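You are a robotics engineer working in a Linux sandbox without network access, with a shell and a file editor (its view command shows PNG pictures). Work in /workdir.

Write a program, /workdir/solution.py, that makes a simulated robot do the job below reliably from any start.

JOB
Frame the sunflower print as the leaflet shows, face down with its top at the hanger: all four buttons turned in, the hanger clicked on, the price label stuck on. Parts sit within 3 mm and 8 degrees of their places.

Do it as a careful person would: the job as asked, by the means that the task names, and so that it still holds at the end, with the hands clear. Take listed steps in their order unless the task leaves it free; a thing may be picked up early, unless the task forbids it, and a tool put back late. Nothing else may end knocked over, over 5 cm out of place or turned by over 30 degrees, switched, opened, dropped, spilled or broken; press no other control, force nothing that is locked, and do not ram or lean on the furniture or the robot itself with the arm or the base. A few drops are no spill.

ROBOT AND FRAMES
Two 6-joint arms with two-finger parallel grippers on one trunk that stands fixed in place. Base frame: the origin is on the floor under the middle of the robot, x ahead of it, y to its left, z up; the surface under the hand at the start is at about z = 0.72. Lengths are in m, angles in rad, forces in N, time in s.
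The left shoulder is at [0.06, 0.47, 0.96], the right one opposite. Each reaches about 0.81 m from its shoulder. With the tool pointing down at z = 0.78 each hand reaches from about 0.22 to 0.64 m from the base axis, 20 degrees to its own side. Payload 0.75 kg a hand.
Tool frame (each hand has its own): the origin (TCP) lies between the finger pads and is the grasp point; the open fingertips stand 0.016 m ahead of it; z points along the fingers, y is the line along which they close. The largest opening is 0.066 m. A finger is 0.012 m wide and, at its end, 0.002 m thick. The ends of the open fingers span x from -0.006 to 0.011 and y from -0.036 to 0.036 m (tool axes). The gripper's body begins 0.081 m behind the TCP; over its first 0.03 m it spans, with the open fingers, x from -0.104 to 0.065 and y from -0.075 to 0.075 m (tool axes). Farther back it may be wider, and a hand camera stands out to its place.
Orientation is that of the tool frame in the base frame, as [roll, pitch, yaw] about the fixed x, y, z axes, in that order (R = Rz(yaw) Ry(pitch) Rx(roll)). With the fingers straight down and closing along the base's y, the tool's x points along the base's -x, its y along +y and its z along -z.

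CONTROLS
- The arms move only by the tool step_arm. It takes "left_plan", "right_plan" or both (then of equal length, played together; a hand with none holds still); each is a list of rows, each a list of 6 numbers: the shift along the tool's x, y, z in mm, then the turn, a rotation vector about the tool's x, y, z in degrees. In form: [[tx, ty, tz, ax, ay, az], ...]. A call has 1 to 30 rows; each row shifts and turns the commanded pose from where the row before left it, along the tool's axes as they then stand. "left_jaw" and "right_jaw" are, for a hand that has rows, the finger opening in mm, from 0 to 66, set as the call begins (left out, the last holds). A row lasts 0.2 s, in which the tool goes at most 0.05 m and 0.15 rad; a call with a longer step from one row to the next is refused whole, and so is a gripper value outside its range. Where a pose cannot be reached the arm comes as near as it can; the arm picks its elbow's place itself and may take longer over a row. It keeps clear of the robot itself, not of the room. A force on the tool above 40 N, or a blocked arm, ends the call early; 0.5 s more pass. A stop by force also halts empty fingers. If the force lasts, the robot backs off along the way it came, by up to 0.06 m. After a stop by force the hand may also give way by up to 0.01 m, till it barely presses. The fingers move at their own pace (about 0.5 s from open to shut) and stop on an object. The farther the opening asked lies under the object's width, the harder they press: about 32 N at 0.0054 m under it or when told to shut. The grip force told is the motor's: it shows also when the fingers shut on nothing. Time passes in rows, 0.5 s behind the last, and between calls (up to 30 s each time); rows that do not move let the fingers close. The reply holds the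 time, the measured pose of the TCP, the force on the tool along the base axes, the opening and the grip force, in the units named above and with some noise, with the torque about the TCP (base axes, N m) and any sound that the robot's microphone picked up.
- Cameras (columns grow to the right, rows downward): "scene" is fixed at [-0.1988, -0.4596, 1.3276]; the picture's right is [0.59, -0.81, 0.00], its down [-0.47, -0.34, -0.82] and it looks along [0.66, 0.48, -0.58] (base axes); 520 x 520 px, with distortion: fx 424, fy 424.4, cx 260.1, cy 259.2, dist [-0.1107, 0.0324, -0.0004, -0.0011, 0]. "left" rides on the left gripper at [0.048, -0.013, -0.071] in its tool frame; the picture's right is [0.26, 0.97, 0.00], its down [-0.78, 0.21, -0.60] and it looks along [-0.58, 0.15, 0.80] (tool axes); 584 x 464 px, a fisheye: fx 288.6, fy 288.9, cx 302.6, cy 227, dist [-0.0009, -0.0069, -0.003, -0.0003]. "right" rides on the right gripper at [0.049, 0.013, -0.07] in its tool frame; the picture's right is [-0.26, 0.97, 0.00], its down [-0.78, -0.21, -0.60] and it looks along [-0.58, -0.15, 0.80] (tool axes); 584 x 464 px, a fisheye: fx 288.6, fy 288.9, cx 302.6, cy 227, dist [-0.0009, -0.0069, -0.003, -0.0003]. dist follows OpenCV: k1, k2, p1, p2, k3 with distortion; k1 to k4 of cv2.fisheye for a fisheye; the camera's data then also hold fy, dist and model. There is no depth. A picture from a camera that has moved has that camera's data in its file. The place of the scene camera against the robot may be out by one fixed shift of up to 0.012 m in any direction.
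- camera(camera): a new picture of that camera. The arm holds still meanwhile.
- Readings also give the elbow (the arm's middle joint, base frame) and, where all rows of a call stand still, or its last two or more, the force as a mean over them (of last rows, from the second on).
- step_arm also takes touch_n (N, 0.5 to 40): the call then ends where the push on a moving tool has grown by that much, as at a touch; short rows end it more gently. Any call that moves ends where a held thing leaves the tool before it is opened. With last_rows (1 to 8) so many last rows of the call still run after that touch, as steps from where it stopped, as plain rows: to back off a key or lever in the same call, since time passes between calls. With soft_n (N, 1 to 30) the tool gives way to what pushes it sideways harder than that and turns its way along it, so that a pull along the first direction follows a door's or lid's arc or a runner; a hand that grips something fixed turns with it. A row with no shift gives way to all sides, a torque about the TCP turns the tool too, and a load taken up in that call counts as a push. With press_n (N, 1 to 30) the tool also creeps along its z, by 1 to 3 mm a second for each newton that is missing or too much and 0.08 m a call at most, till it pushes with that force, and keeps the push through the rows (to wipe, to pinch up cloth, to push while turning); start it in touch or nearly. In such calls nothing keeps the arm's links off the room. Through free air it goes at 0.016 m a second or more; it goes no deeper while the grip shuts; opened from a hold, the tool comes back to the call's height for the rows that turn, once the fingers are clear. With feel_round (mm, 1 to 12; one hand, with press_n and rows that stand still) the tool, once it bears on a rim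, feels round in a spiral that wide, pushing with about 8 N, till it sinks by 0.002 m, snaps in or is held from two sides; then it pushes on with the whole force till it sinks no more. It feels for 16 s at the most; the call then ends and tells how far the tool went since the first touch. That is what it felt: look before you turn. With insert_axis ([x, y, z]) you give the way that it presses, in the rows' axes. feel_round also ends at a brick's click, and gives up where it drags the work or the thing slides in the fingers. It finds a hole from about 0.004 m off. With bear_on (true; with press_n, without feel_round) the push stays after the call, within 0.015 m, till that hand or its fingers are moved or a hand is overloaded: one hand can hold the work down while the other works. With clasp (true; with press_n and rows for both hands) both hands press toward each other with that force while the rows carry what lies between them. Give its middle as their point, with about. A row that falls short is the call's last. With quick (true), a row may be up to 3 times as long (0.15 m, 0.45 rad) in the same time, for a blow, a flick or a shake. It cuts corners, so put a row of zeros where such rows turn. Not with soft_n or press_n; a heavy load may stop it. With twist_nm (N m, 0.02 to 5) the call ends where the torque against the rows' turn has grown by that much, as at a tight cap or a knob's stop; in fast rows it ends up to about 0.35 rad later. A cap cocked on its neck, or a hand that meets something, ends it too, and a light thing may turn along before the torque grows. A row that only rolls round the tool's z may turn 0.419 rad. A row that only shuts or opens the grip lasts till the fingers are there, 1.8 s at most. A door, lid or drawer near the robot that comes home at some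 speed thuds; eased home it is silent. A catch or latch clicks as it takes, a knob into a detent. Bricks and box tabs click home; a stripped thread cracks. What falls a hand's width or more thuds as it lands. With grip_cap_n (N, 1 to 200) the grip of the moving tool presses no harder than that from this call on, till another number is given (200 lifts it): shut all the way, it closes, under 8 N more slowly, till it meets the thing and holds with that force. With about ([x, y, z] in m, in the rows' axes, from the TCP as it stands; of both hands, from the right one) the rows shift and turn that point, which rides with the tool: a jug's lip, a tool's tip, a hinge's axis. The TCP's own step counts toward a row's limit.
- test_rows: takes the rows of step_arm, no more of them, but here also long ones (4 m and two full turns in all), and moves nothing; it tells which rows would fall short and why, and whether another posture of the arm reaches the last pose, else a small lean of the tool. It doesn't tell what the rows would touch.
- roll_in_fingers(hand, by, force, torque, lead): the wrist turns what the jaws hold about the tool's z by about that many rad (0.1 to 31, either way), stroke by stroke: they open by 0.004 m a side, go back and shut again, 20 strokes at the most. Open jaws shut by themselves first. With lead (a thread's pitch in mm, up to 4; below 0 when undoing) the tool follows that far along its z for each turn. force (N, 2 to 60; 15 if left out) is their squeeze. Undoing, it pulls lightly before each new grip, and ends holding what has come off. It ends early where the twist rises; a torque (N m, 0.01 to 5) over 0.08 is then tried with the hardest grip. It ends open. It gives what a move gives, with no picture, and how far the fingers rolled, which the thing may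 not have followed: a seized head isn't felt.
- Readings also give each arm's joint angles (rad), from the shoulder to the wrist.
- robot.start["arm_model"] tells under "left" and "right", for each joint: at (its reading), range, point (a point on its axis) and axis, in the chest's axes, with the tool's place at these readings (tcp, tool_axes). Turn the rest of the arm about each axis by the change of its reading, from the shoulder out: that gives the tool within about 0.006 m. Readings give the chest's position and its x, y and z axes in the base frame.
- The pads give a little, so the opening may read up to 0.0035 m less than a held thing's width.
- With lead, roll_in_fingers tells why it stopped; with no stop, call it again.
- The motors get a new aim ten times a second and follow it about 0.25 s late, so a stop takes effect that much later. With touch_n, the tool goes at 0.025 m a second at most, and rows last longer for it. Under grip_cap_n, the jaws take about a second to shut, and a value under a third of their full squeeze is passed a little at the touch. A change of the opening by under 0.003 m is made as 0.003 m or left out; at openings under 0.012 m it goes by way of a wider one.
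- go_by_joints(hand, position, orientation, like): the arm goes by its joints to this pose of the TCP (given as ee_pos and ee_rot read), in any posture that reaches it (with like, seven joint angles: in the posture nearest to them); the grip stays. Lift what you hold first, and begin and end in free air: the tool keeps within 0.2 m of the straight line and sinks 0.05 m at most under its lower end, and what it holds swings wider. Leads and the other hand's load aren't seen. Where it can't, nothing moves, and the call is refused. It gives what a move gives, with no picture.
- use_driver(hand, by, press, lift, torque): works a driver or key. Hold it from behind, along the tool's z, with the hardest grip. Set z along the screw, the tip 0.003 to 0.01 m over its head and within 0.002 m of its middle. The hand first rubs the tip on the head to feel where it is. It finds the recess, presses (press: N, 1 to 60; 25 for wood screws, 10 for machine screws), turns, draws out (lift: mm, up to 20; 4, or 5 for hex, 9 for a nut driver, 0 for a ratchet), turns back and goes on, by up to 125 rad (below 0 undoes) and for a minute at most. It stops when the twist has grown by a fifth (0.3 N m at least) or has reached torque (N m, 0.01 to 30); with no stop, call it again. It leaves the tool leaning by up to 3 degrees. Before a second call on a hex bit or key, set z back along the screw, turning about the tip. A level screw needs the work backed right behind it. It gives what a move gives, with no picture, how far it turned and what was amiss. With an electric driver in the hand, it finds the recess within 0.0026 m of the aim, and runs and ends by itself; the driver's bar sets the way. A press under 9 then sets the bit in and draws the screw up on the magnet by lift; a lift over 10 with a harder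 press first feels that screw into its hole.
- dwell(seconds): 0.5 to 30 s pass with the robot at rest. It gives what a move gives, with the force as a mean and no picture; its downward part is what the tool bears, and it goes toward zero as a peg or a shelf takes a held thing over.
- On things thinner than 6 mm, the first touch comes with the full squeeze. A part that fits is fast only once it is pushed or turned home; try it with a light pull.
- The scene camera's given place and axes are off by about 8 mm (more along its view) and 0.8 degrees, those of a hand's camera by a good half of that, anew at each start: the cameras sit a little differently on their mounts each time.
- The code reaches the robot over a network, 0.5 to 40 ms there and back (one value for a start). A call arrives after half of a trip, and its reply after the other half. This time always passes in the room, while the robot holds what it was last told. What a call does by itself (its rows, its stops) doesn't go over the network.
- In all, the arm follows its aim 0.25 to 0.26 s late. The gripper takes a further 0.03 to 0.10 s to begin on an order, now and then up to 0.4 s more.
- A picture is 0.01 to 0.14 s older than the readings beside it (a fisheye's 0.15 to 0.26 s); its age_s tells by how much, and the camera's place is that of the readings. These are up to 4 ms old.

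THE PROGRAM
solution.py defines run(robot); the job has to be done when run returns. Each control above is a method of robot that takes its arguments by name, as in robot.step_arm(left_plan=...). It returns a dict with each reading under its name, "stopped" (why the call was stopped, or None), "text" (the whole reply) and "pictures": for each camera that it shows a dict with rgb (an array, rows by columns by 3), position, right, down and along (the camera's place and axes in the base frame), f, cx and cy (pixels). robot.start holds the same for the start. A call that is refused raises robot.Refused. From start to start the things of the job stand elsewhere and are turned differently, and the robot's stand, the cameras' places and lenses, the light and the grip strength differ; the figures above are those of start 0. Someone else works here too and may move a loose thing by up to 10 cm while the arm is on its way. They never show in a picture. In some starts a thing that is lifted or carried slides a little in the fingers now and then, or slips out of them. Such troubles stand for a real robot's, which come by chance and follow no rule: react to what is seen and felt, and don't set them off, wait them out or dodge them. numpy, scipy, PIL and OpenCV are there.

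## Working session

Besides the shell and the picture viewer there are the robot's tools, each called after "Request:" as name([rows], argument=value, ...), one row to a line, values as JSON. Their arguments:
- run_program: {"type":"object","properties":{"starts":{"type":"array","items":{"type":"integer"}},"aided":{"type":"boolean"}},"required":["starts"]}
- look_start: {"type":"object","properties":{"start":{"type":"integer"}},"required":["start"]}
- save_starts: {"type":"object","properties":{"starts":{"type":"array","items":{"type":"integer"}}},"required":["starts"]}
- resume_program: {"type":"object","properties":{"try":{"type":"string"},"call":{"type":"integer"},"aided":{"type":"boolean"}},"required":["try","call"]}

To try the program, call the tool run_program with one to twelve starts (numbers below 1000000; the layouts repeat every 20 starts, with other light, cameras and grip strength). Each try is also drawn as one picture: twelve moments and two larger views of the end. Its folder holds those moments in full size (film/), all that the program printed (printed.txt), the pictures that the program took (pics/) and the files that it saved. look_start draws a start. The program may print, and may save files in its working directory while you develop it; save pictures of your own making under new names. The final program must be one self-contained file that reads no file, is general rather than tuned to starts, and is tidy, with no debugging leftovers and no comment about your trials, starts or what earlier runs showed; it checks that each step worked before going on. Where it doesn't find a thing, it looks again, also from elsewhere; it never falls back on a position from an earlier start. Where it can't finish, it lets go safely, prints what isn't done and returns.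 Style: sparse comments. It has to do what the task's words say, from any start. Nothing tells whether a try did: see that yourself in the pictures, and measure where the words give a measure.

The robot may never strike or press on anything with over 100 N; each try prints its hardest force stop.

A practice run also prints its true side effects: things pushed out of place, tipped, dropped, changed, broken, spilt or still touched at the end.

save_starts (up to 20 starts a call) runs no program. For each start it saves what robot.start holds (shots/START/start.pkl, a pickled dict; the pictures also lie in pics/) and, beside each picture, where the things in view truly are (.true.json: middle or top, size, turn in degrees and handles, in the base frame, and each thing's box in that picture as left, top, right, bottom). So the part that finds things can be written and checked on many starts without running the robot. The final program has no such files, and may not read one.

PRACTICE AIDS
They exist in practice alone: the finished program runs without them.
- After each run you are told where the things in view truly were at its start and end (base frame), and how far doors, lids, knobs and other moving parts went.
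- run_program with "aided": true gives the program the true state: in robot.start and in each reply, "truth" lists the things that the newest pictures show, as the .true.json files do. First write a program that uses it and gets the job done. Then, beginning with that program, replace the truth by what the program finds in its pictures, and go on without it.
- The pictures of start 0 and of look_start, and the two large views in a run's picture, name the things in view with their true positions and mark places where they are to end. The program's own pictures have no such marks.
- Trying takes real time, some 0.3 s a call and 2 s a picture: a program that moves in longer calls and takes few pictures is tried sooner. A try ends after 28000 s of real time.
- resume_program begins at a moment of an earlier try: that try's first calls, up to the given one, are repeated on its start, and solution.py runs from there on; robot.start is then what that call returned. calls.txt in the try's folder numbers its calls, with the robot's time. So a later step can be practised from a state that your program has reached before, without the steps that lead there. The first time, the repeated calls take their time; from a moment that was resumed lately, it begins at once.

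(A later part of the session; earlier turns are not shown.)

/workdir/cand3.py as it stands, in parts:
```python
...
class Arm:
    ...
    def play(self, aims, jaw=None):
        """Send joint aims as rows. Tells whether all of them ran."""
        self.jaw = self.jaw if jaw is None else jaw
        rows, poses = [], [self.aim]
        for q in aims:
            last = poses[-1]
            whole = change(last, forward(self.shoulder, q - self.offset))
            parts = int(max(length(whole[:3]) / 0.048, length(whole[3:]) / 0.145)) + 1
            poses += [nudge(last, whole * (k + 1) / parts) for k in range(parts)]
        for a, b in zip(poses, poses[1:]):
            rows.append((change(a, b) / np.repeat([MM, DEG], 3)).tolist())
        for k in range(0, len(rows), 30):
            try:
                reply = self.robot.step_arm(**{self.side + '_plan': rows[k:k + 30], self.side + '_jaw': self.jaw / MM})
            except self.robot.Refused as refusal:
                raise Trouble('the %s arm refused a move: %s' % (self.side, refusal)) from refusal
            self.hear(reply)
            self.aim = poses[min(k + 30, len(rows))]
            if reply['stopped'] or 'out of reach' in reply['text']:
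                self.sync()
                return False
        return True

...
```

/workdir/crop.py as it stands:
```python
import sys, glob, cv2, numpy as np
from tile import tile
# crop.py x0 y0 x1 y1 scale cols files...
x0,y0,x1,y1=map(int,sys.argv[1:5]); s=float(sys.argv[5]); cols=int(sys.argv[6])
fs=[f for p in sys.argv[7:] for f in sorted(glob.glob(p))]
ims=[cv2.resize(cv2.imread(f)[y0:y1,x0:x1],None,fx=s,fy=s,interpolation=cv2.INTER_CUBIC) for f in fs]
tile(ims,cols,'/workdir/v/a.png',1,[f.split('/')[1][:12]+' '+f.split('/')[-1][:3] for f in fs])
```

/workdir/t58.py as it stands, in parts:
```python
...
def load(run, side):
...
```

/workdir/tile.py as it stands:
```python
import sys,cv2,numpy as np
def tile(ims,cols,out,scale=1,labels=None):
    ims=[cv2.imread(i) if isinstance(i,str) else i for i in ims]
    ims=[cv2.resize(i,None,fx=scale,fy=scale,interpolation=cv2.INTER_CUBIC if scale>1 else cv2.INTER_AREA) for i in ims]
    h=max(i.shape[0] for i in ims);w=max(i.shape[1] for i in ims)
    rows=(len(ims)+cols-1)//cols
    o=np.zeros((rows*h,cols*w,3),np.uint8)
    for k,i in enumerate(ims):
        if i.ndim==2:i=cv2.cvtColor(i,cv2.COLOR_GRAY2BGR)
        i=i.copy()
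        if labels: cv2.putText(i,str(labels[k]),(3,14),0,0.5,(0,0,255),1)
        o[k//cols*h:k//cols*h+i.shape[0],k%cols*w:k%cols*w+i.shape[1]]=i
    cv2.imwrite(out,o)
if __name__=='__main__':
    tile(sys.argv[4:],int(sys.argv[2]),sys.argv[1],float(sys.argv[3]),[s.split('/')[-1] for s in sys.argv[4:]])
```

Request:
run_program(starts=[252,253,254,255,256,257,258,259,260,261])

```text
start 252: the program ran to its end; ended at 1222 s after 558 calls; force stops 0; side effects: none; picture: runs/115_start252/film.png
truly, at the start (base frame, m): picture frame middle [0.444, 0.016, 0.728], turned -47.0 degrees; glass pane middle [0.43, 0.39, 0.802], turned -81.0 degrees; window mat middle [0.538, -0.258, 0.802], turned -101.0 degrees; sunflower print middle [0.586, 0.358, 0.802], turned -74.0 degrees; backing board middle [0.673, -0.203, 0.802], turned -65.0 degrees; price label middle [0.324, -0.27, 0.795], turned -100.0 degrees; picture hanger middle [0.344, 0.17, 0.725], turned -170.0 degrees; label feeder middle [0.368, -0.278, 0.757], turned -100.0 degrees; left turn button middle [0.404, 0.062, 0.741], turned to 0.0 degrees (shut 0.0, open 90.0); top turn button middle [0.416, -0.08, 0.741], turned to 0.0 degrees (shut 0.0, open 90.0); bottom turn button middle [0.493, 0.089, 0.741], turned to 0.0 degrees (shut 0.0, open 90.0); right turn button middle [0.483, -0.03, 0.741], turned to 0.0 degrees (shut 0.0, open 90.0); sheet holder middle [0.536, -0.258, 0.731], turned -101.0 degrees; hanger block middle [0.34, 0.34, 0.729], turned -90.0 degrees; sheet holder middle [0.431, 0.391, 0.731], turned -81.0 degrees
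truly, at the end (base frame, m): picture frame middle [0.484, 0.0, 0.728], turned -89.0 degrees; backing board middle [0.484, 0.0, 0.733], turned -89.0 degrees; price label middle [0.484, -0.001, 0.735], turned -89.0 degrees; picture hanger middle [0.392, -0.002, 0.738], turned 91.0 degrees; label feeder middle [0.368, -0.278, 0.757], turned -100.0 degrees; hanger block middle [0.34, 0.34, 0.729], turned -90.0 degrees; sheet holder middle [0.432, 0.391, 0.731], turned -80.0 degrees; sheet holder middle [0.516, -0.265, 0.731], turned -93.0 degrees; sheet holder middle [0.589, 0.359, 0.731], turned -74.0 degrees; top turn button middle [0.409, -0.044, 0.741], turned to 90.0 degrees (shut 0.0, open 90.0); right turn button middle [0.473, -0.051, 0.741], turned to 90.0 degrees (shut 0.0, open 90.0)
truly, parts that move: left turn button turns from 0 (shut) to 90 (open) degrees: 0 at the start, 0 to 90 on the way, 90 at the end; top turn button turns from 0 (shut) to 90 (open) degrees: 0 at the start, 0 to 90 on the way, 90 at the end; bottom turn button turns from 0 (shut) to 90 (open) degrees: 0 at the start, 0 to 90 on the way, 90 at the end; right turn button turns from 0 (shut) to 90 (open) degrees: 0 at the start, 0 to 90 on the way, 90 at the end
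The print is framed.

start 253: the program ran to its end; ended at 1181 s after 593 calls; force stops 0; side effects: none; picture: runs/115_start253/film.png
truly, at the start (base frame, m): picture frame middle [0.389, -0.052, 0.728], turned -92.0 degrees; glass pane middle [0.464, 0.325, 0.802], turned -95.0 degrees; window mat middle [0.522, -0.262, 0.802], turned -108.0 degrees; sunflower print middle [0.587, 0.413, 0.802], turned -66.0 degrees; backing board middle [0.68, -0.269, 0.802], turned -79.0 degrees; price label middle [0.297, -0.309, 0.795], turned -60.0 degrees; picture hanger middle [0.408, 0.113, 0.725], turned -156.0 degrees; left turn button middle [0.393, 0.009, 0.741], turned to 0.0 degrees (shut 0.0, open 90.0); bottom turn button middle [0.475, -0.035, 0.741], turned to 0.0 degrees (shut 0.0, open 90.0); label feeder middle [0.337, -0.286, 0.757], turned -60.0 degrees; right turn button middle [0.385, -0.112, 0.741], turned to 0.0 degrees (shut 0.0, open 90.0); top turn button middle [0.301, -0.101, 0.741], turned to 0.0 degrees (shut 0.0, open 90.0); sheet holder middle [0.466, 0.325, 0.731], turned -95.0 degrees; hanger block middle [0.34, 0.34, 0.729], turned -90.0 degrees; framing leaflet middle [0.725, 0.045, 0.853], turned -90.0 degrees; sheet holder middle [0.521, -0.261, 0.731], turned -108.0 degrees
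truly, at the end (base frame, m): picture frame middle [0.484, -0.01, 0.728], turned -90.0 degrees; sunflower print middle [0.483, -0.01, 0.731], turned -90.0 degrees; backing board middle [0.484, -0.011, 0.733], turned -90.0 degrees; price label middle [0.483, -0.01, 0.735], turned -90.0 degrees; picture hanger middle [0.392, -0.01, 0.738], turned 90.0 degrees; label feeder middle [0.337, -0.286, 0.757], turned -60.0 degrees; hanger block middle [0.34, 0.34, 0.729], turned -90.0 degrees; sheet holder middle [0.464, 0.325, 0.731], turned -96.0 degrees; sheet holder middle [0.521, -0.261, 0.731], turned -108.0 degrees; sheet holder middle [0.588, 0.414, 0.731], turned -66.0 degrees; top turn button middle [0.408, -0.052, 0.741], turned to 90.0 degrees (shut 0.0, open 90.0); right turn button middle [0.472, -0.061, 0.741], turned to 90.0 degrees (shut 0.0, open 90.0)
truly, parts that move: left turn button turns from 0 (shut) to 90 (open) degrees: 0 at the start, 0 to 90 on the way, 90 at the end; bottom turn button turns from 0 (shut) to 90 (open) degrees: 0 at the start, 0 to 90 on the way, 90 at the end; right turn button turns from 0 (shut) to 90 (open) degrees: 0 at the start, 0 to 90 on the way, 90 at the end; top turn button turns from 0 (shut) to 90 (open) degrees: 0 at the start, 0 to 90 on the way, 90 at the end
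The print is framed.

start 254: the program ran to its end; ended at 1108 s after 513 calls; force stops 0; side effects: none; picture: runs/115_start254/film.png
truly, at the start (base frame, m): picture frame middle [0.465, 0.079, 0.728], turned -122.0 degrees; glass pane middle [0.513, 0.316, 0.802], turned -81.0 degrees; window mat middle [0.535, -0.262, 0.802], turned -93.0 degrees; sunflower print middle [0.685, 0.36, 0.802], turned -79.0 degrees; backing board middle [0.715, -0.259, 0.802], turned -103.0 degrees; price label middle [0.349, -0.265, 0.795], turned -121.0 degrees; picture hanger middle [0.334, 0.241, 0.725], turned 89.0 degrees; top turn button middle [0.365, 0.08, 0.741], turned to 0.0 degrees (shut 0.0, open 90.0); right turn button middle [0.431, 0.029, 0.741], turned to 0.0 degrees (shut 0.0, open 90.0); left turn button middle [0.499, 0.13, 0.741], turned to 0.0 degrees (shut 0.0, open 90.0); bottom turn button middle [0.548, 0.051, 0.741], turned to 0.0 degrees (shut 0.0, open 90.0); hanger block middle [0.39, 0.34, 0.729], turned -90.0 degrees; sheet holder middle [0.515, 0.316, 0.731], turned -81.0 degrees; framing leaflet middle [0.744, 0.054, 0.853], turned -86.0 degrees; label feeder middle [0.388, -0.288, 0.757], turned -121.0 degrees; sheet holder middle [0.686, 0.36, 0.731], turned -79.0 degrees
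truly, at the end (base frame, m): picture frame middle [0.479, 0.004, 0.728], turned -88.0 degrees; backing board middle [0.479, 0.005, 0.733], turned -88.0 degrees; price label middle [0.479, 0.004, 0.735], turned -88.0 degrees; picture hanger middle [0.388, 0.001, 0.738], turned 92.0 degrees; label feeder middle [0.388, -0.288, 0.757], turned -121.0 degrees; hanger block middle [0.39, 0.34, 0.729], turned -90.0 degrees; sheet holder middle [0.514, 0.316, 0.731], turned -80.0 degrees; sheet holder middle [0.533, -0.262, 0.731], turned -94.0 degrees; top turn button middle [0.405, -0.041, 0.741], turned to 90.0 degrees (shut 0.0, open 90.0); right turn button middle [0.469, -0.047, 0.741], turned to 88.6 degrees (shut 0.0, open 90.0); sheet holder middle [0.661, 0.356, 0.731], turned -78.0 degrees
truly, parts that move: top turn button turns from 0 (shut) to 90 (open) degrees: 0 at the start, 0 to 90 on the way, 90 at the end; right turn button turns from 0 (shut) to 90 (open) degrees: 0 at the start, 0 to 88.6 on the way, 88.6 at the end; left turn button turns from 0 (shut) to 90 (open) degrees: 0 at the start, 0 to 90 on the way, 90 at the end; bottom turn button turns from 0 (shut) to 90 (open) degrees: 0 at the start, 0 to 90 on the way, 90 at the end
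The print is framed.

start 255: the program ran to its end; ended at 1154 s after 557 calls; force stops 0; side effects: none; picture: runs/115_start255/film.png
truly, at the start (base frame, m): picture frame middle [0.494, 0.071, 0.728], turned -51.0 degrees; glass pane middle [0.469, 0.365, 0.802], turned -91.0 degrees; window mat middle [0.546, -0.289, 0.802], turned -70.0 degrees; sunflower print middle [0.574, 0.339, 0.802], turned -86.0 degrees; backing board middle [0.68, -0.171, 0.802], turned -59.0 degrees; price label middle [0.326, -0.269, 0.795], turned -111.0 degrees; picture hanger middle [0.322, 0.352, 0.725], turned 114.0 degrees; left turn button middle [0.458, 0.119, 0.741], turned to 0.0 degrees (shut 0.0, open 90.0); hanger block middle [0.39, 0.34, 0.729], turned -90.0 degrees; top turn button middle [0.46, -0.024, 0.741], turned to 0.0 degrees (shut 0.0, open 90.0); bottom turn button middle [0.549, 0.14, 0.741], turned to 0.0 degrees (shut 0.0, open 90.0); right turn button middle [0.531, 0.022, 0.741], turned to 0.0 degrees (shut 0.0, open 90.0); sheet holder middle [0.47, 0.365, 0.731], turned -91.0 degrees; sheet holder middle [0.575, 0.339, 0.731], turned -86.0 degrees
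truly, at the end (base frame, m): picture frame middle [0.486, 0.0, 0.728], turned -87.0 degrees; sunflower print middle [0.486, 0.0, 0.731], turned -87.0 degrees; backing board middle [0.487, 0.0, 0.733], turned -87.0 degrees; price label middle [0.487, 0.001, 0.735], turned -87.0 degrees; picture hanger middle [0.395, -0.005, 0.738], turned 93.0 degrees; label feeder middle [0.368, -0.286, 0.757], turned -111.0 degrees; hanger block middle [0.39, 0.34, 0.729], turned -90.0 degrees; sheet holder middle [0.469, 0.365, 0.731], turned -91.0 degrees; sheet holder middle [0.543, -0.29, 0.731], turned -70.0 degrees; sheet holder middle [0.575, 0.339, 0.731], turned -86.0 degrees; top turn button middle [0.413, -0.046, 0.741], turned to 90.0 degrees (shut 0.0, open 90.0); right turn button middle [0.477, -0.051, 0.741], turned to 90.0 degrees (shut 0.0, open 90.0)
truly, parts that move: left turn button turns from 0 (shut) to 90 (open) degrees: 0 at the start, 0 to 90 on the way, 90 at the end; top turn button turns from 0 (shut) to 90 (open) degrees: 0 at the start, 0 to 90 on the way, 90 at the end; bottom turn button turns from 0 (shut) to 90 (open) degrees: 0 at the start, 0 to 90 on the way, 90 at the end; right turn button turns from 0 (shut) to 90 (open) degrees: 0 at the start, 0 to 90 on the way, 90 at the end
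The print is framed.

start 256: the program ran to its end; ended at 1104 s after 536 calls; force stops 0; side effects: none; picture: runs/115_start256/film.png
truly, at the start (base frame, m): picture frame middle [0.399, -0.059, 0.728], turned -91.0 degrees; glass pane middle [0.465, 0.305, 0.802], turned -79.0 degrees; window mat middle [0.481, -0.313, 0.802], turned -97.0 degrees; sunflower print middle [0.579, 0.359, 0.802], turned -87.0 degrees; backing board middle [0.613, -0.28, 0.802], turned -55.0 degrees; price label middle [0.294, -0.341, 0.795], turned -66.0 degrees; picture hanger middle [0.383, 0.189, 0.725], turned 18.0 degrees; label feeder middle [0.335, -0.322, 0.757], turned -66.0 degrees; left turn button middle [0.401, 0.002, 0.741], turned to 0.0 degrees (shut 0.0, open 90.0); sheet holder middle [0.479, -0.313, 0.731], turned -97.0 degrees; right turn button middle [0.396, -0.119, 0.741], turned to 0.0 degrees (shut 0.0, open 90.0); bottom turn button middle [0.485, -0.039, 0.741], turned to 0.0 degrees (shut 0.0, open 90.0); top turn button middle [0.313, -0.11, 0.741], turned to 0.0 degrees (shut 0.0, open 90.0); sheet holder middle [0.613, -0.28, 0.731], turned -55.0 degrees; hanger block middle [0.34, 0.29, 0.729], turned -90.0 degrees; sheet holder middle [0.467, 0.305, 0.731], turned -79.0 degrees
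truly, at the end (base frame, m): picture frame middle [0.475, 0.0, 0.728], turned -87.0 degrees; backing board middle [0.474, 0.0, 0.733], turned -87.0 degrees; price label middle [0.474, 0.001, 0.735], turned -87.0 degrees; picture hanger middle [0.383, -0.004, 0.738], turned 93.0 degrees; label feeder middle [0.335, -0.322, 0.757], turned -66.0 degrees; hanger block middle [0.34, 0.29, 0.729], turned -90.0 degrees; sheet holder middle [0.466, 0.305, 0.731], turned -79.0 degrees; sheet holder middle [0.479, -0.313, 0.731], turned -97.0 degrees; sheet holder middle [0.58, 0.359, 0.731], turned -88.0 degrees; sheet holder middle [0.611, -0.28, 0.731], turned -55.0 degrees; top turn button middle [0.401, -0.045, 0.741], turned to 90.0 degrees (shut 0.0, open 90.0); right turn button middle [0.465, -0.051, 0.741], turned to 90.0 degrees (shut 0.0, open 90.0)
truly, parts that move: left turn button turns from 0 (shut) to 90 (open) degrees: 0 at the start, 0 to 90 on the way, 90 at the end; right turn button turns from 0 (shut) to 90 (open) degrees: 0 at the start, 0 to 90 on the way, 90 at the end; bottom turn button turns from 0 (shut) to 90 (open) degrees: 0 at the start, 0 to 90 on the way, 90 at the end; top turn button turns from 0 (shut) to 90 (open) degrees: 0 at the start, 0 to 90 on the way, 90 at the end
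The print is framed.

start 257: the program ran to its end; ended at 1121 s after 507 calls; force stops 0; side effects: none; picture: runs/115_start257/film.png
truly, at the start (base frame, m): picture frame middle [0.445, -0.052, 0.728], turned -66.0 degrees; glass pane middle [0.446, 0.35, 0.802], turned -121.0 degrees; window mat middle [0.444, -0.316, 0.802], turned -61.0 degrees; sunflower print middle [0.565, 0.315, 0.802], turned -87.0 degrees; backing board middle [0.662, -0.249, 0.802], turned -117.0 degrees; price label middle [0.249, -0.332, 0.795], turned -90.0 degrees; picture hanger middle [0.399, 0.235, 0.725], turned 56.0 degrees; sheet holder middle [0.442, -0.317, 0.731], turned -61.0 degrees; label feeder middle [0.294, -0.332, 0.757], turned -90.0 degrees; left turn button middle [0.422, 0.004, 0.741], turned to 0.0 degrees (shut 0.0, open 90.0); hanger block middle [0.34, 0.29, 0.729], turned -90.0 degrees; bottom turn button middle [0.515, 0.002, 0.741], turned to 0.0 degrees (shut 0.0, open 90.0); top turn button middle [0.389, -0.134, 0.741], turned to 0.0 degrees (shut 0.0, open 90.0); right turn button middle [0.468, -0.108, 0.741], turned to 0.0 degrees (shut 0.0, open 90.0); sheet holder middle [0.662, -0.249, 0.731], turned -117.0 degrees; sheet holder middle [0.447, 0.349, 0.731], turned -121.0 degrees
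truly, at the end (base frame, m): picture frame middle [0.477, -0.007, 0.728], turned -90.0 degrees; backing board middle [0.477, -0.006, 0.733], turned -90.0 degrees; price label middle [0.477, -0.007, 0.735], turned -90.0 degrees; picture hanger middle [0.386, -0.006, 0.738], turned 90.0 degrees; label feeder middle [0.294, -0.332, 0.757], turned -90.0 degrees; hanger block middle [0.34, 0.29, 0.729], turned -90.0 degrees; sheet holder middle [0.446, 0.35, 0.731], turned -122.0 degrees; sheet holder middle [0.443, -0.317, 0.731], turned -62.0 degrees; sheet holder middle [0.566, 0.315, 0.731], turned -88.0 degrees; top turn button middle [0.401, -0.048, 0.741], turned to 90.0 degrees (shut 0.0, open 90.0); right turn button middle [0.465, -0.057, 0.741], turned to 90.0 degrees (shut 0.0, open 90.0); sheet holder middle [0.639, -0.24, 0.731], turned -117.0 degrees
truly, parts that move: left turn button turns from 0 (shut) to 90 (open) degrees: 0 at the start, 0 to 90 on the way, 90 at the end; bottom turn button turns from 0 (shut) to 90 (open) degrees: 0 at the start, 0 to 90 on the way, 90 at the end; top turn button turns from 0 (shut) to 90 (open) degrees: 0 at the start, 0 to 90 on the way, 90 at the end; right turn button turns from 0 (shut) to 90 (open) degrees: 0 at the start, 0 to 90 on the way, 90 at the end
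The print is framed.

start 258: the program ran to its end; ended at 1074 s after 499 calls; force stops 0; side effects: none; picture: runs/115_start258/film.png
truly, at the start (base frame, m): picture frame middle [0.441, -0.001, 0.728], turned -81.0 degrees; glass pane middle [0.418, 0.304, 0.802], turned -90.0 degrees; window mat middle [0.503, -0.298, 0.802], turned -102.0 degrees; sunflower print middle [0.54, 0.337, 0.802], turned -98.0 degrees; backing board middle [0.609, -0.335, 0.802], turned -85.0 degrees; price label middle [0.313, -0.345, 0.795], turned -106.0 degrees; picture hanger middle [0.282, 0.314, 0.725], turned -15.0 degrees; left turn button middle [0.434, 0.059, 0.741], turned to 0.0 degrees (shut 0.0, open 90.0); hanger block middle [0.34, 0.29, 0.729], turned -90.0 degrees; top turn button middle [0.364, -0.066, 0.741], turned to 0.0 degrees (shut 0.0, open 90.0); bottom turn button middle [0.522, 0.031, 0.741], turned to 0.0 degrees (shut 0.0, open 90.0); sheet holder middle [0.419, 0.304, 0.731], turned -90.0 degrees; right turn button middle [0.448, -0.062, 0.741], turned to 0.0 degrees (shut 0.0, open 90.0); sheet holder middle [0.542, 0.337, 0.731], turned -98.0 degrees
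truly, at the end (base frame, m): picture frame middle [0.49, -0.009, 0.728], turned -91.0 degrees; sunflower print middle [0.489, -0.009, 0.731], turned -91.0 degrees; backing board middle [0.49, -0.009, 0.733], turned -91.0 degrees; price label middle [0.49, -0.009, 0.735], turned -92.0 degrees; picture hanger middle [0.398, -0.007, 0.738], turned 89.0 degrees; label feeder middle [0.357, -0.358, 0.757], turned -106.0 degrees; hanger block middle [0.342, 0.289, 0.729], turned -91.0 degrees; sheet holder middle [0.417, 0.304, 0.731], turned -90.0 degrees; sheet holder middle [0.501, -0.299, 0.731], turned -102.0 degrees; sheet holder middle [0.543, 0.336, 0.731], turned -98.0 degrees; sheet holder middle [0.606, -0.336, 0.731], turned -85.0 degrees; top turn button middle [0.413, -0.05, 0.741], turned to 90.0 degrees (shut 0.0, open 90.0); right turn button middle [0.476, -0.06, 0.741], turned to 90.0 degrees (shut 0.0, open 90.0)
truly, parts that move: left turn button turns from 0 (shut) to 90 (open) degrees: 0 at the start, 0 to 90 on the way, 90 at the end; top turn button turns from 0 (shut) to 90 (open) degrees: 0 at the start, 0 to 90 on the way, 90 at the end; bottom turn button turns from 0 (shut) to 90 (open) degrees: 0 at the start, 0 to 90 on the way, 90 at the end; right turn button turns from 0 (shut) to 90 (open) degrees: 0 at the start, 0 to 90 on the way, 90 at the end
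The print is framed.

start 259: the program ran to its end; ended at 1189 s after 558 calls; force stops 0; side effects: none; picture: runs/115_start259/film.png
truly, at the start (base frame, m): picture frame middle [0.454, -0.065, 0.728], turned -101.0 degrees; glass pane middle [0.437, 0.348, 0.802], turned -107.0 degrees; window mat middle [0.535, -0.314, 0.802], turned -99.0 degrees; sunflower print middle [0.557, 0.366, 0.802], turned -102.0 degrees; backing board middle [0.67, -0.32, 0.802], turned -128.0 degrees; price label middle [0.264, -0.357, 0.795], turned -92.0 degrees; picture hanger middle [0.375, 0.193, 0.725], turned -47.0 degrees; left turn button middle [0.468, -0.006, 0.741], turned to 0.0 degrees (shut 0.0, open 90.0); top turn button middle [0.359, -0.099, 0.741], turned to 0.0 degrees (shut 0.0, open 90.0); right turn button middle [0.44, -0.124, 0.741], turned to 0.0 degrees (shut 0.0, open 90.0); hanger block middle [0.34, 0.29, 0.729], turned -90.0 degrees; bottom turn button middle [0.542, -0.063, 0.741], turned to 0.0 degrees (shut 0.0, open 90.0); sheet holder middle [0.439, 0.347, 0.731], turned -107.0 degrees; sheet holder middle [0.559, 0.365, 0.731], turned -102.0 degrees; framing leaflet middle [0.761, 0.088, 0.853], turned -86.0 degrees
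truly, at the end (base frame, m): picture frame middle [0.468, -0.005, 0.728], turned -90.0 degrees; sunflower print middle [0.468, -0.004, 0.731], turned -90.0 degrees; backing board middle [0.468, -0.005, 0.733], turned -90.0 degrees; price label middle [0.466, -0.005, 0.735], turned -90.0 degrees; picture hanger middle [0.377, -0.004, 0.738], turned 90.0 degrees; label feeder middle [0.31, -0.359, 0.757], turned -92.0 degrees; hanger block middle [0.34, 0.29, 0.729], turned -90.0 degrees; sheet holder middle [0.439, 0.347, 0.731], turned -107.0 degrees; sheet holder middle [0.534, -0.314, 0.731], turned -98.0 degrees; sheet holder middle [0.559, 0.365, 0.731], turned -103.0 degrees; top turn button middle [0.392, -0.046, 0.741], turned to 90.0 degrees (shut 0.0, open 90.0); right turn button middle [0.456, -0.056, 0.741], turned to 90.0 degrees (shut 0.0, open 90.0)
truly, parts that move: left turn button turns from 0 (shut) to 90 (open) degrees: 0 at the start, 0 to 90 on the way, 90 at the end; top turn button turns from 0 (shut) to 90 (open) degrees: 0 at the start, 0 to 90 on the way, 90 at the end; right turn button turns from 0 (shut) to 90 (open) degrees: 0 at the start, 0 to 90 on the way, 90 at the end; bottom turn button turns from 0 (shut) to 90 (open) degrees: 0 at the start, 0 to 90 on the way, 90 at the end
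The print is framed.

start 260: the program ran to its end; ended at 938 s after 458 calls; force stops 0; side effects: none; picture: runs/115_start260/film.png
truly, at the start (base frame, m): picture frame middle [0.453, -0.057, 0.728], turned -94.0 degrees; glass pane middle [0.439, 0.305, 0.802], turned -77.0 degrees; window mat middle [0.488, -0.243, 0.802], turned -73.0 degrees; sunflower print middle [0.637, 0.324, 0.802], turned -94.0 degrees; backing board middle [0.593, -0.299, 0.802], turned -93.0 degrees; price label middle [0.278, -0.319, 0.795], turned -69.0 degrees; picture hanger middle [0.364, 0.143, 0.725], turned 173.0 degrees; label feeder middle [0.32, -0.303, 0.757], turned -69.0 degrees; sheet holder middle [0.486, -0.244, 0.731], turned -73.0 degrees; left turn button middle [0.459, 0.003, 0.741], turned to 0.0 degrees (shut 0.0, open 90.0); top turn button middle [0.364, -0.103, 0.741], turned to 0.0 degrees (shut 0.0, open 90.0); right turn button middle [0.447, -0.117, 0.741], turned to 0.0 degrees (shut 0.0, open 90.0); sheet holder middle [0.593, -0.299, 0.731], turned -93.0 degrees; hanger block middle [0.34, 0.29, 0.729], turned -90.0 degrees; bottom turn button middle [0.539, -0.043, 0.741], turned to 0.0 degrees (shut 0.0, open 90.0); sheet holder middle [0.44, 0.305, 0.731], turned -77.0 degrees
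truly, at the end (base frame, m): picture frame middle [0.501, -0.017, 0.728], turned -91.0 degrees; backing board middle [0.5, -0.017, 0.733], turned -91.0 degrees; price label middle [0.278, -0.319, 0.795], turned -69.0 degrees; picture hanger middle [0.363, 0.138, 0.725], turned 173.0 degrees; label feeder middle [0.32, -0.303, 0.757], turned -69.0 degrees; hanger block middle [0.34, 0.29, 0.729], turned -90.0 degrees; sheet holder middle [0.441, 0.306, 0.731], turned -77.0 degrees; sheet holder middle [0.486, -0.244, 0.731], turned -74.0 degrees; sheet holder middle [0.595, -0.299, 0.731], turned -90.0 degrees; sheet holder middle [0.634, 0.324, 0.731], turned -94.0 degrees; top turn button middle [0.424, -0.058, 0.741], turned to 90.0 degrees (shut 0.0, open 90.0); right turn button middle [0.488, -0.068, 0.741], turned to 90.0 degrees (shut 0.0, open 90.0)
truly, parts that move: left turn button turns from 0 (shut) to 90 (open) degrees: 0 at the start, 0 to 90 on the way, 90 at the end; top turn button turns from 0 (shut) to 90 (open) degrees: 0 at the start, 0 to 90 on the way, 90 at the end; right turn button turns from 0 (shut) to 90 (open) degrees: 0 at the start, 0 to 90 on the way, 90 at the end; bottom turn button turns from 0 (shut) to 90 (open) degrees: 0 at the start, 0 to 90 on the way, 90 at the end
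Trying again, since the frame is no longer where it was.
Trying again, since the frame is out of reach.
Trying again, since the frame is out of reach.
Stopped, since the frame is out of reach. Not done: clicking on the hanger, sticking on the label, the last check.

start 261: the program ran to its end; ended at 1033 s after 490 calls; force stops 0; side effects: none; picture: runs/115_start261/film.png
truly, at the start (base frame, m): picture frame middle [0.363, -0.024, 0.728], turned -47.0 degrees; glass pane middle [0.394, 0.352, 0.802], turned -73.0 degrees; window mat middle [0.442, -0.27, 0.802], turned -90.0 degrees; sunflower print middle [0.517, 0.416, 0.802], turned -87.0 degrees; backing board middle [0.527, -0.321, 0.802], turned -94.0 degrees; price label middle [0.26, -0.308, 0.795], turned -59.0 degrees; picture hanger middle [0.308, 0.223, 0.725], turned 50.0 degrees; label feeder middle [0.299, -0.285, 0.757], turned -59.0 degrees; top turn button middle [0.336, -0.12, 0.741], turned to 0.0 degrees (shut 0.0, open 90.0); sheet holder middle [0.44, -0.27, 0.731], turned -90.0 degrees; left turn button middle [0.323, 0.022, 0.741], turned to 0.0 degrees (shut 0.0, open 90.0); bottom turn button middle [0.413, 0.049, 0.741], turned to 0.0 degrees (shut 0.0, open 90.0); right turn button middle [0.403, -0.07, 0.741], turned to 0.0 degrees (shut 0.0, open 90.0); sheet holder middle [0.527, -0.321, 0.731], turned -94.0 degrees; hanger block middle [0.29, 0.34, 0.729], turned -90.0 degrees; sheet holder middle [0.395, 0.353, 0.731], turned -73.0 degrees
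truly, at the end (base frame, m): picture frame middle [0.491, -0.013, 0.728], turned -91.0 degrees; backing board middle [0.491, -0.013, 0.733], turned -91.0 degrees; price label middle [0.491, -0.012, 0.735], turned -91.0 degrees; picture hanger middle [0.399, -0.011, 0.738], turned 89.0 degrees; label feeder middle [0.299, -0.285, 0.757], turned -59.0 degrees; hanger block middle [0.29, 0.34, 0.729], turned -90.0 degrees; sheet holder middle [0.394, 0.353, 0.731], turned -73.0 degrees; sheet holder middle [0.44, -0.27, 0.731], turned -90.0 degrees; sheet holder middle [0.516, 0.417, 0.731], turned -87.0 degrees; sheet holder middle [0.527, -0.321, 0.731], turned -94.0 degrees; top turn button middle [0.414, -0.053, 0.741], turned to 90.0 degrees (shut 0.0, open 90.0); right turn button middle [0.478, -0.063, 0.741], turned to 90.0 degrees (shut 0.0, open 90.0)
truly, parts that move: top turn button turns from 0 (shut) to 90 (open) degrees: 0 at the start, 0 to 90 on the way, 90 at the end; left turn button turns from 0 (shut) to 90 (open) degrees: 0 at the start, 0 to 90 on the way, 90 at the end; bottom turn button turns from 0 (shut) to 90 (open) degrees: 0 at the start, 0 to 89.8 on the way, 89.8 at the end; right turn button turns from 0 (shut) to 90 (open) degrees: 0 at the start, 0 to 90 on the way, 90 at the end
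The print is framed.
```

```bash
cd /workdir && cat src/e_job.py | sed -n '1,/^def dab/p'; ls runs/115_start260/pics | grep png | tail -22 | tr '\n' ' '
```

```text
# ---------------------------------------------------------------- finding things and moving the frame

FILLING, HANGING = flat(0.405, 0, -90 * DEG), flat(0.48, -0.005, -90 * DEG)
FACING = np.arange(-150, -29, 6) * DEG
LOOSE = np.repeat([0.02, 0.1], 3)
SNUG = np.repeat([5 * MM, 0.02], 3)


class Job:
    def __init__(self, robot):
        self.frame = Frame()
        self.unseen = Thing('unseen part of the table', [block(150, 900, -600, 600, 0, 165),
                                                        block(620, 900, -330, 350, 0, 275)], flat(0, 0, 0))
        self.sheets = [Sheet('glass pane', 2, (-1, 1, 0), glass_tint, laid=(-0.7, 1, 0)),
                       Sheet('window mat', 2, (-0.3, 0, 1), mat_tint, (68, 114)),
                       Print('sunflower print', 2, (-0.5, 0, 1), print_tint),
                       Sheet('backing board', 3, (0.6, -1, 0), backing_tint, laid=(0.8, -0.1, -0.7))]
        self.buttons = [Button('bottom', -10, 85.8, 180), Button('top', 41.8, -85.8, 0),
                        Button('right', 60.6, -12, 90), Button('left', -60.6, 12, -90)]
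        self.hanger, self.label, self.feeder, self.leaflet = Hanger(), Label(), Feeder(), Leaflet()
        things = [self.frame, self.unseen, self.hanger, self.feeder, self.leaflet, *self.sheets]
        things += [sheet.holder for sheet in self.sheets]
        self.left, self.right = self.arms = [Arm(robot, side, things) for side in ('left', 'right')]
        self.left.other, self.right.other = self.right, self.left

    @property
    def empty_hands(self):
        return [arm for arm in self.arms if not arm.load]


def best(options, what):
    """The option with the highest merit, which comes first in each; none will do whose merit is not above zero."""
    merit, *choice = max(options, key=lambda option: option[0])
    note('best', what, merit)
    if merit <= 0:
        raise Trouble('the %s is out of reach' % what)
    return choice


def withdraw(job):
    """Back both hands out of the work, empty ones with open fingers, and take them aside."""
    for arm in job.arms:
        if arm.pose[2, 3] < TABLE + 0.2:
            with suppress(Trouble):
                if not arm.load:
                    arm.grip(min(arm.gap + 0.015, OPEN))
                arm.line(shift(z=0.03) @ arm.pose @ shift(z=0 if arm.load else -0.02), free=False)
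    for arm in job.arms:
        with suppress(Trouble):
            arm.park()


def sight_frame(frame, view, radius, yaws):
    """Measure the frame from one view; tells whether it was seen well enough for the calibration."""
    before = frame.pose
    score, frame.pose = search(frame, [view], frame.centre, radius, yaws, 4 * MM)
    share = fit(frame, [view], LOOSE, (12, 8, 5, 3, 2, 1.5))
    note('sight', view.arm.side, score, share, frame.centre)
    if score < 0.5 or share < 0.65 or not view.sees(view.project(apply(frame.pose, frame.PLATE))).any():
        frame.pose = before
    return frame.pose is not before


def learn_arm(job, arm, sightings):
    """Look at the frame from many sides, to learn the arm's errors and where its fingers are. Returns the views."""
    frame, views, good = job.frame, [], 0
    for side, rise, roll in ((140, 65, 1), (95, 55, 2.4), (90, 75, 0), (175, 55, 0.8), (150, 75, -1),
                             (120, 60, 1.5), (160, 60, 0), (110, 70, 0.5)):
        arm.travel(arm.vantage(frame.centre, side * DEG * arm.sign, rise * DEG, 0.28, -roll * arm.sign), OPEN)
        views.append(arm.look())
        swing, radius = (8, 0.06) if good else (88, 0.2)
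        if sight_frame(frame, views[-1], radius, yaw_of(frame.pose) + np.arange(-swing, swing + 1, 4) * DEG):
            sightings.append((arm, views[-1].raw, inv(views[-1].pose) @ frame.pose, frame.firmness))
            calibrate(job.arms, sightings, frame)
            good += 1
        if good == 5:
            break
    if good < 3:
        raise Trouble('the frame was not found')
    arm.outline = finger_mount(arm, views)
    if calibrate(job.arms, sightings, frame) > 9:
        raise Trouble('the frame did not keep its place while it was measured')
    return views


def look_around(arm):
    views = []
    for x, y, side, rise in ((0.5, 0.32, 175, 50), (0.55, 0.3, 140, 55), (0.34, 0.25, 170, 80)):
        arm.travel(arm.vantage(np.array([x, y * arm.sign, 0.76]), side * DEG * arm.sign, rise * DEG, 0.3), OPEN)
        views.append(arm.look())
    arm.park()
    return views


def locate(thing, views):
    thing.stand(search(thing, views, (0.52, 0), (0.3, 0.5), FACING, 5 * MM)[1])
    note('stock', thing.name, thing.centre, yaw_of(thing.pose) / DEG)


def plate_shows(frame, T, views):
    """How bright the hanger's plate would be in the views if the frame lay like that."""
    plate = apply(T, outline(corners(36, 6, frame.TOP, -91.6))[0])
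    pixels = [view.project(plate) for view in views]
    return np.median(np.concatenate([sample(view.colours()[0], uv)[view.sees(uv)] for view, uv in zip(views, pixels)] + [[0]]))


def survey(job):
    """Calibrate both arms and find roughly where the upright things stand."""
    frame, views, sightings = job.frame, [], []
    frame.pose = flat(0.43, 0, -90 * DEG)
    for arm in job.arms:
        arm.forget()
        arm.sync()
    job.right.park()
    for arm in job.arms:
        views += learn_arm(job, arm, sightings) + look_around(arm)
    for view in views:
        view.place()
    for thing in (*job.sheets, job.feeder, job.leaflet):
        locate(thing, views)
    frame.stand(max((frame.pose @ turn(Z * half) for half in (0, np.pi)), key=lambda T: plate_shows(frame, T, views)))
    job.unseen.known = False


def overlook(job, arm, margin=0.02):
    frame = job.frame
    arm.travel(arm.vantage(apply(frame.pose, outline(corners(151, 150, 16, 25), 0.02)[0]),
                           yaw_of(frame.pose) + (90 + 70 * arm.sign) * DEG, 68 * DEG, 0.18, margin=margin), OPEN)


def seek_frame(frame, view, radius, swing):
    yaws = yaw_of(frame.pose) + np.arange(-swing, swing + 1, 4) * DEG
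    return search(frame, [view], frame.centre, radius, yaws, 3 * MM, 0.1)


def spot_frame(frame, view, radius=0.03, swing=20):
    """Measure the frame near where it was; tells whether it was seen."""
    before, fits = frame.pose, []
    score, found = seek_frame(frame, view, radius, swing)
    for frame.pose in (before, found):
        fits.append((fit(frame, [view], SNUG, (12, 8, 5, 3, 2, 1.5)), frame.pose))
    share, frame.pose = max(fits, key=lambda option: option[0])
    note('frame', score, [round(float(f[0]), 2) for f in fits], frame.centre / MM, yaw_of(frame.pose) / DEG)
    keep(view, [frame])
    if score < 0.55 or share < 0.3:
        frame.pose = before
    return frame.pose is not before


def find_frame(job, arm):
    frame = job.frame
    for side, distance, radius, swing in ((160, 0.22, 0.05, 20), (140, 0.3, 0.14, 60), (100, 0.34, 0.2, 60)):
        edge = apply(frame.pose, outline(corners(151, 201, 16), 0.03)[0])
        arm.travel(arm.vantage(edge, side * DEG * arm.sign, 68 * DEG, distance), OPEN)
        view = arm.look()
        if spot_frame(frame, view, radius, swing):
            return view
    raise Trouble('the frame was not found')


def check_frame(job, arm):
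    view = arm.look()
    if not spot_frame(job.frame, view):
        raise Trouble('the frame is no longer where it was')
    return view


def move_frame(job, goal):
    """Take the frame by a side rail and slide it to the goal."""
    frame, options = job.frame, []
    z = max(7.5, frame.floor / MM + 0.5)
    for arm, x, y, lean, half in itertools.product(job.empty_hands, (-63.5, 63.5), (-48, 48), (0, -20, 20), (1, -1)):
        hold = facing(heading(np.pi / 2, (lean - 90) * DEG), X * half, MM * np.array([x, y, z])) @ shift(*-TIP)
        poses = [shift(z=h) @ T @ hold for T in (frame.pose, goal) for h in (0.06, 0)]
        options.append((arm.ease(poses, [frame], 0.045, margin=0.004) * (1 - abs(lean) / 100), arm, hold))
    arm, hold = best(options, frame.name)
    arm.other.park()
    arm.travel(arm.joints(shift(z=0.06) @ frame.pose @ hold), OPEN)
    check_frame(job, arm)
    for height in (0.022, 0):
        arm.line(shift(z=height) @ frame.pose @ hold, 0.008, 0.045)
        arm.settle(shift(z=height) @ frame.pose @ hold, within=MM, tries=5)
    arm.grip(0.015)
    if arm.gap > 0.018:
        arm.line(shift(z=2 * MM) @ goal @ hold, free=False)
        frame.pose = goal
    arm.grip(0.045)
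    arm.line(shift(z=0.06) @ arm.pose)
    return arm


def slide(job, thing, spots, goal):
    """Slide a thing to the goal with both fingertips, set behind it or pressed on it at one of the spots.
    A spot's y points the way that the fingers push."""
    options = []
    for arm, (spot, merit), half, lean in itertools.product(job.empty_hands, spots, (1, -1), range(0, 51, 10)):
        touch = spot @ turn(X * lean * DEG) @ facing(-Z, X * half)
        touch = touch @ shift(*-lowest(touch))
        poses = [shift(z=h) @ T @ touch for T in (thing.pose, goal) for h in (0.04, 0)]
        options.append((arm.ease(poses, [thing], 0.056, margin=-4 * MM) * merit * (1 - lean / 70), arm, touch))
    arm, touch = best(options, thing.name)
    arm.other.park()
    arm.travel(arm.joints(shift(z=0.04) @ thing.pose @ touch), OPEN)
    if thing is job.frame:
        check_frame(job, arm)
    start, down, there, away = (shift(z=h * MM) @ T @ touch for T, h in ((thing.pose, 6), (thing.pose, -7), (goal, -7), (goal, 40)))
    arm.line(start, jaw=0.056)
    arm.settle(start, within=1.5 * MM, tries=4)
    arm.through(between([start, down, there], 0.004), free=False)
    thing.pose = goal
    arm.line(away)
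    return arm


def push_frame(job, goal):
    """Push the full frame, whose rails can no longer be gripped, from the side that faces away from the goal."""
    way = change(job.frame.pose, goal)
    sides = [turn(Z * k * np.pi / 2) @ shift(0, -out * MM, 16 * MM) for k, out in enumerate((109, 84, 109, 84))]
    side = max(sides, key=lambda T: T[:3, 1] @ way[:3])
    spot = side @ shift(x=0.022 * np.clip(way[5] / (10 * DEG), -1, 1))
    return slide(job, job.frame, [(spot, 1)], goal @ shift(*7 * MM * side[:3, 1]))


def place_frame(job, goal, off, turned):
    """Bring the frame to a working place, unless it is within so many mm and degrees of it."""
    frame = job.frame
    for _ in range(6):
        way = change(frame.pose, goal)
        if length(way[:2]) < off * MM and abs(way[5]) < turned * DEG:
            return
        arm = push_frame(job, goal) if frame.filled == job.sheets else move_frame(job, goal)
        find_frame(job, arm)
        arm.park()
    raise Trouble('the frame did not come to its working place')


def dab(job, spots, jaw, forces):
378_left.png 383_left.png 385_left.png 388_left.png 412_left.png 415_left.png 416_right.png 426_left.png 427_right.png 439_left.png 440_right.png 451_left.png 452_right.png 458_left.png 459_right.png 470_left.png 471_right.png 483_left.png 484_right.png 502_left.png 505_left.png 508_left.png 
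```

```bash
cd /workdir && python crop.py 0 0 584 464 0.62 5 $(ls runs/115_start260/pics/*.png | tail -15); tail -75 runs/115_start260/calls.txt | tr '\n' ';' | sed 's/step_arm/sa/g; s/ s / /g'
```

```text
384 814.5 sa;385 815.4 sa;386 816.3 sa;387 817.2 sa;388 818.1 sa;389 819.1 sa;390 819.1 camera;391 819.1 camera;392 822.3 sa;393 823.2 sa;394 824.1 sa;395 825.0 sa;396 825.9 sa;397 826.8 sa;398 827.8 sa;399 828.7 sa;400 829.6 sa;401 830.5 sa;402 830.5 camera;403 830.5 camera;404 835.5 sa;405 836.4 sa;406 837.3 sa;407 838.2 sa;408 839.1 sa;409 839.1 camera;410 839.2 camera;411 843.1 sa;412 844.0 sa;413 844.9 sa;414 845.8 sa;415 846.7 sa;416 847.6 sa;417 848.5 sa;418 849.4 sa;419 850.5 sa;420 851.4 sa;421 851.4 camera;422 851.4 camera;423 854.9 sa;424 855.8 sa;425 856.7 sa;426 857.6 sa;427 858.5 sa;428 859.4 sa;429 860.3 sa;430 861.2 sa;431 862.1 sa;432 863.0 sa;433 863.0 camera;434 863.0 camera;435 866.8 sa;436 873.6 sa;437 877.9 sa;438 880.0 sa;439 881.1 sa;440 882.6 sa;441 883.7 sa;442 884.8 sa;443 886.7 sa;444 887.8 sa;445 889.7 sa;446 896.3 sa;447 897.6 sa;448 904.2 sa;449 904.9 sa;450 910.5 sa;451 910.5 camera;452 916.0 sa;453 921.8 sa;454 921.8 camera;455 927.3 sa;456 933.0 sa;457 933.0 camera;458 938.5 sa;
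```

View /workdir/v/a.png

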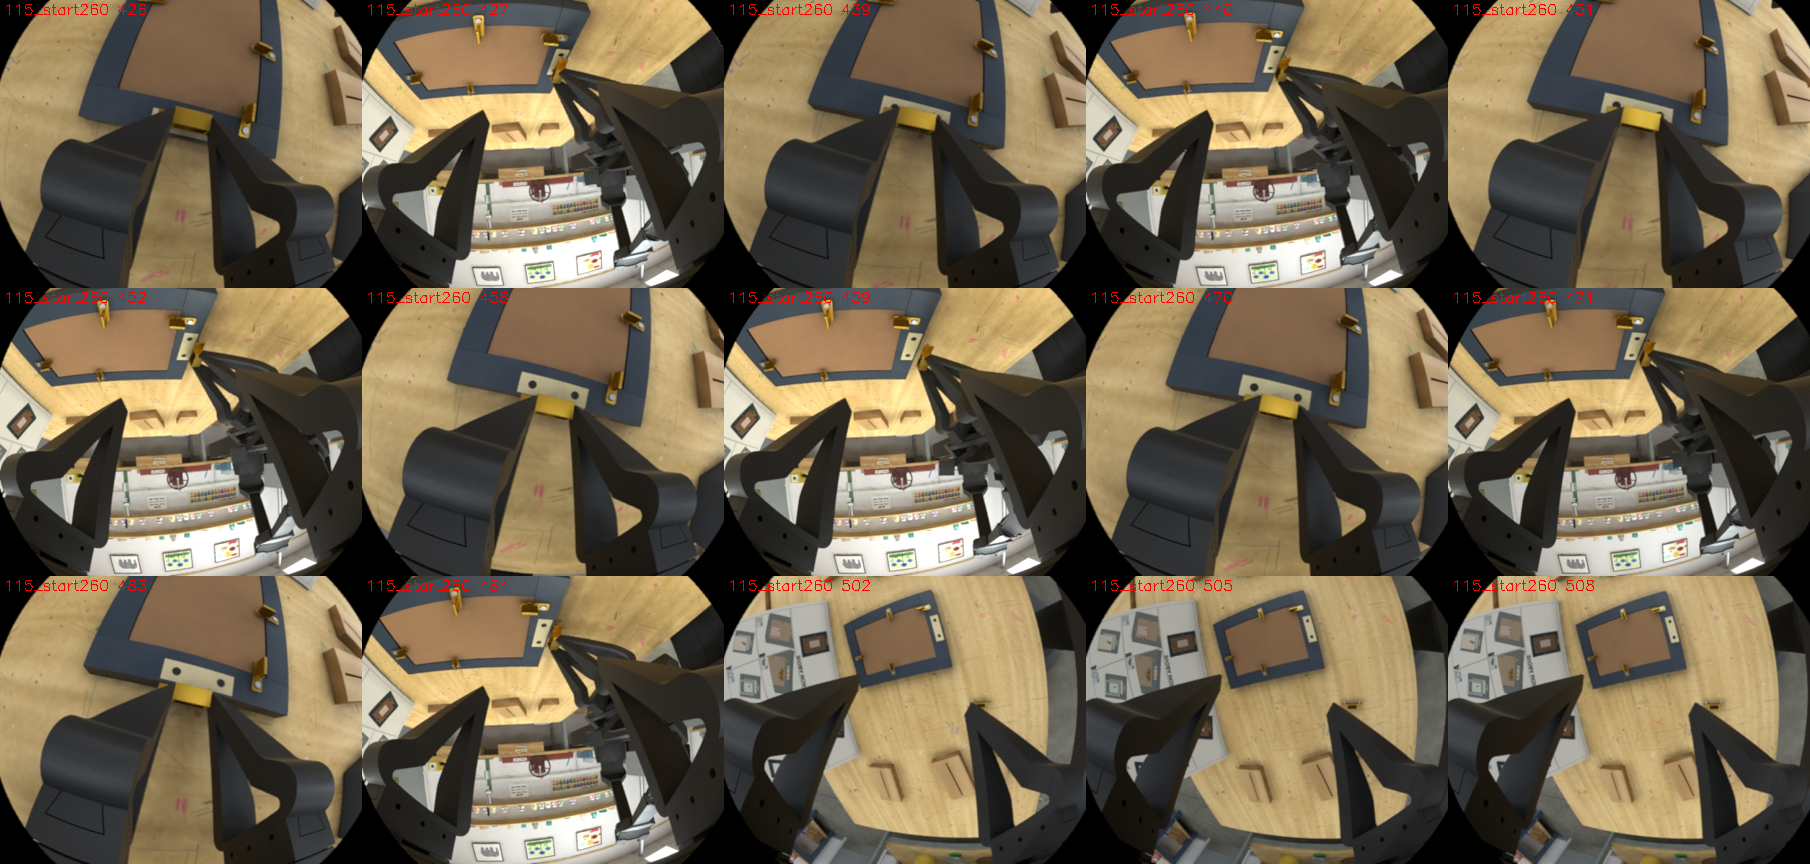

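```bash
cd /workdir && sed -n '/^def watch/,/^def /p' src/*.py; python - <<'EOF'
import json,glob,numpy as np
for f in sorted(glob.glob('/workdir/runs/115_start260/pics/*.json')):
    n=int(f.split('/')[-1][:3])
    if 410<n<490:
        j=json.load(open(f)); print(f.split('/')[-1][:9], np.round(np.array(j['position'])*1000,1), np.round(j['along'],3))
EOF
python crop.py 100 0 520 300 1.1 4 runs/115_start260/pics/{412,415,426,439}_left.png runs/115_start260/pics/{416,427,440,459}_right.png; sed -n 355,392p runs/115_start260/calls.txt | tr '\n' ';' | sed 's/step_arm/sa/g; s/ s / /g'
```

```text
def watch(job, arm, spread, slips=SLID, least=0.4):
    """Measure the frame and the held thing with both cameras, allowing for these slips of it in the fingers."""
    frame, (thing, grip) = job.frame, arm.load
    own, other = arm.look(), arm.other.look()
    before, eye, fits = frame.pose, other.pose, []
    guesses = [(before, slip) for slip in (np.eye(4), *slips)] + [(seek_frame(frame, own, 0.11, 20)[1], np.eye(4))]
    for frame.pose, slip in guesses:
        other.pose, thing.pose = eye, arm.pose @ grip @ slip
        fits.append((fit_together([frame, thing], [SNUG, spread], own, other), frame.pose, other.pose, thing.pose))
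    shares, frame.pose, other.pose, thing.pose = likeliest(fits)
    note('watch', np.array(shares).round(2), (change(grip, inv(arm.pose) @ thing.pose) / MM).round(1),
         'at', (apply(inv(frame.pose), thing.centre) / MM).round(1), 'frame', (frame.centre / MM).round(1), yaw_of(frame.pose) / DEG)
    trl(thing.name)
    keep(own, [frame, thing])
    keep(other, [frame, thing])
    if shares[0] < 0.55:
        frame.pose = before
        raise Trouble('the frame is no longer where it was')
    if shares[1] < least:
        arm.load = arm.load if arm.gap > PINCHED else None
        raise Trouble('the %s is not seen in the hand' % thing.name)
    arm.load = (thing, inv(arm.pose) @ thing.pose)


def enter(job, arm, side):
412_left. [344.   -7.9 864.4] [ 0.236 -0.156 -0.959]
415_left. [343.7  -8.  865.5] [ 0.237 -0.156 -0.959]
416_right [ 446.1 -172.2  846.1] [-0.181  0.96  -0.214]
426_left. [358.2  -7.4 849.7] [ 0.117 -0.162 -0.98 ]
427_right [ 446.6 -171.   847.9] [-0.182  0.96  -0.212]
439_left. [348.5  -7.6 845.5] [ 0.21  -0.172 -0.962]
440_right [ 446.8 -170.5  848.4] [-0.182  0.96  -0.211]
451_left. [347.   -7.4 841.7] [ 0.22  -0.198 -0.955]
452_right [ 446.9 -170.2  848.4] [-0.182  0.96  -0.21 ]
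458_left. [367.2  -9.7 852.6] [ 0.004 -0.156 -0.988]
459_right [ 446.8 -170.2  848.5] [-0.182  0.96  -0.21 ]
470_left. [358.7  -8.6 845.5] [ 0.114 -0.176 -0.978]
471_right [ 446.8 -170.1  848.6] [-0.182  0.96  -0.21 ]
483_left. [352.8  -6.  836.9] [ 0.195 -0.193 -0.962]
484_right [ 446.8 -170.1  848.6] [-0.182  0.96  -0.21 ]
355 769.2 sa;356 770.1 sa;357 771.0 sa;358 771.9 sa;359 772.8 sa;360 773.9 sa;361 775.8 sa;362 783.2 sa;363 787.5 sa;364 787.5 camera;365 794.4 sa;366 795.5 sa;367 795.5 camera;368 795.5 camera;369 799.8 sa;370 800.7 sa;371 801.6 sa;372 802.5 sa;373 803.6 sa;374 804.5 sa;375 805.4 sa;376 806.4 sa;377 807.3 sa;378 807.3 camera;379 807.4 camera;380 810.9 sa;381 811.8 sa;382 812.7 sa;383 813.6 sa;384 814.5 sa;385 815.4 sa;386 816.3 sa;387 817.2 sa;388 818.1 sa;389 819.1 sa;390 819.1 camera;391 819.1 camera;392 822.3 sa;
```

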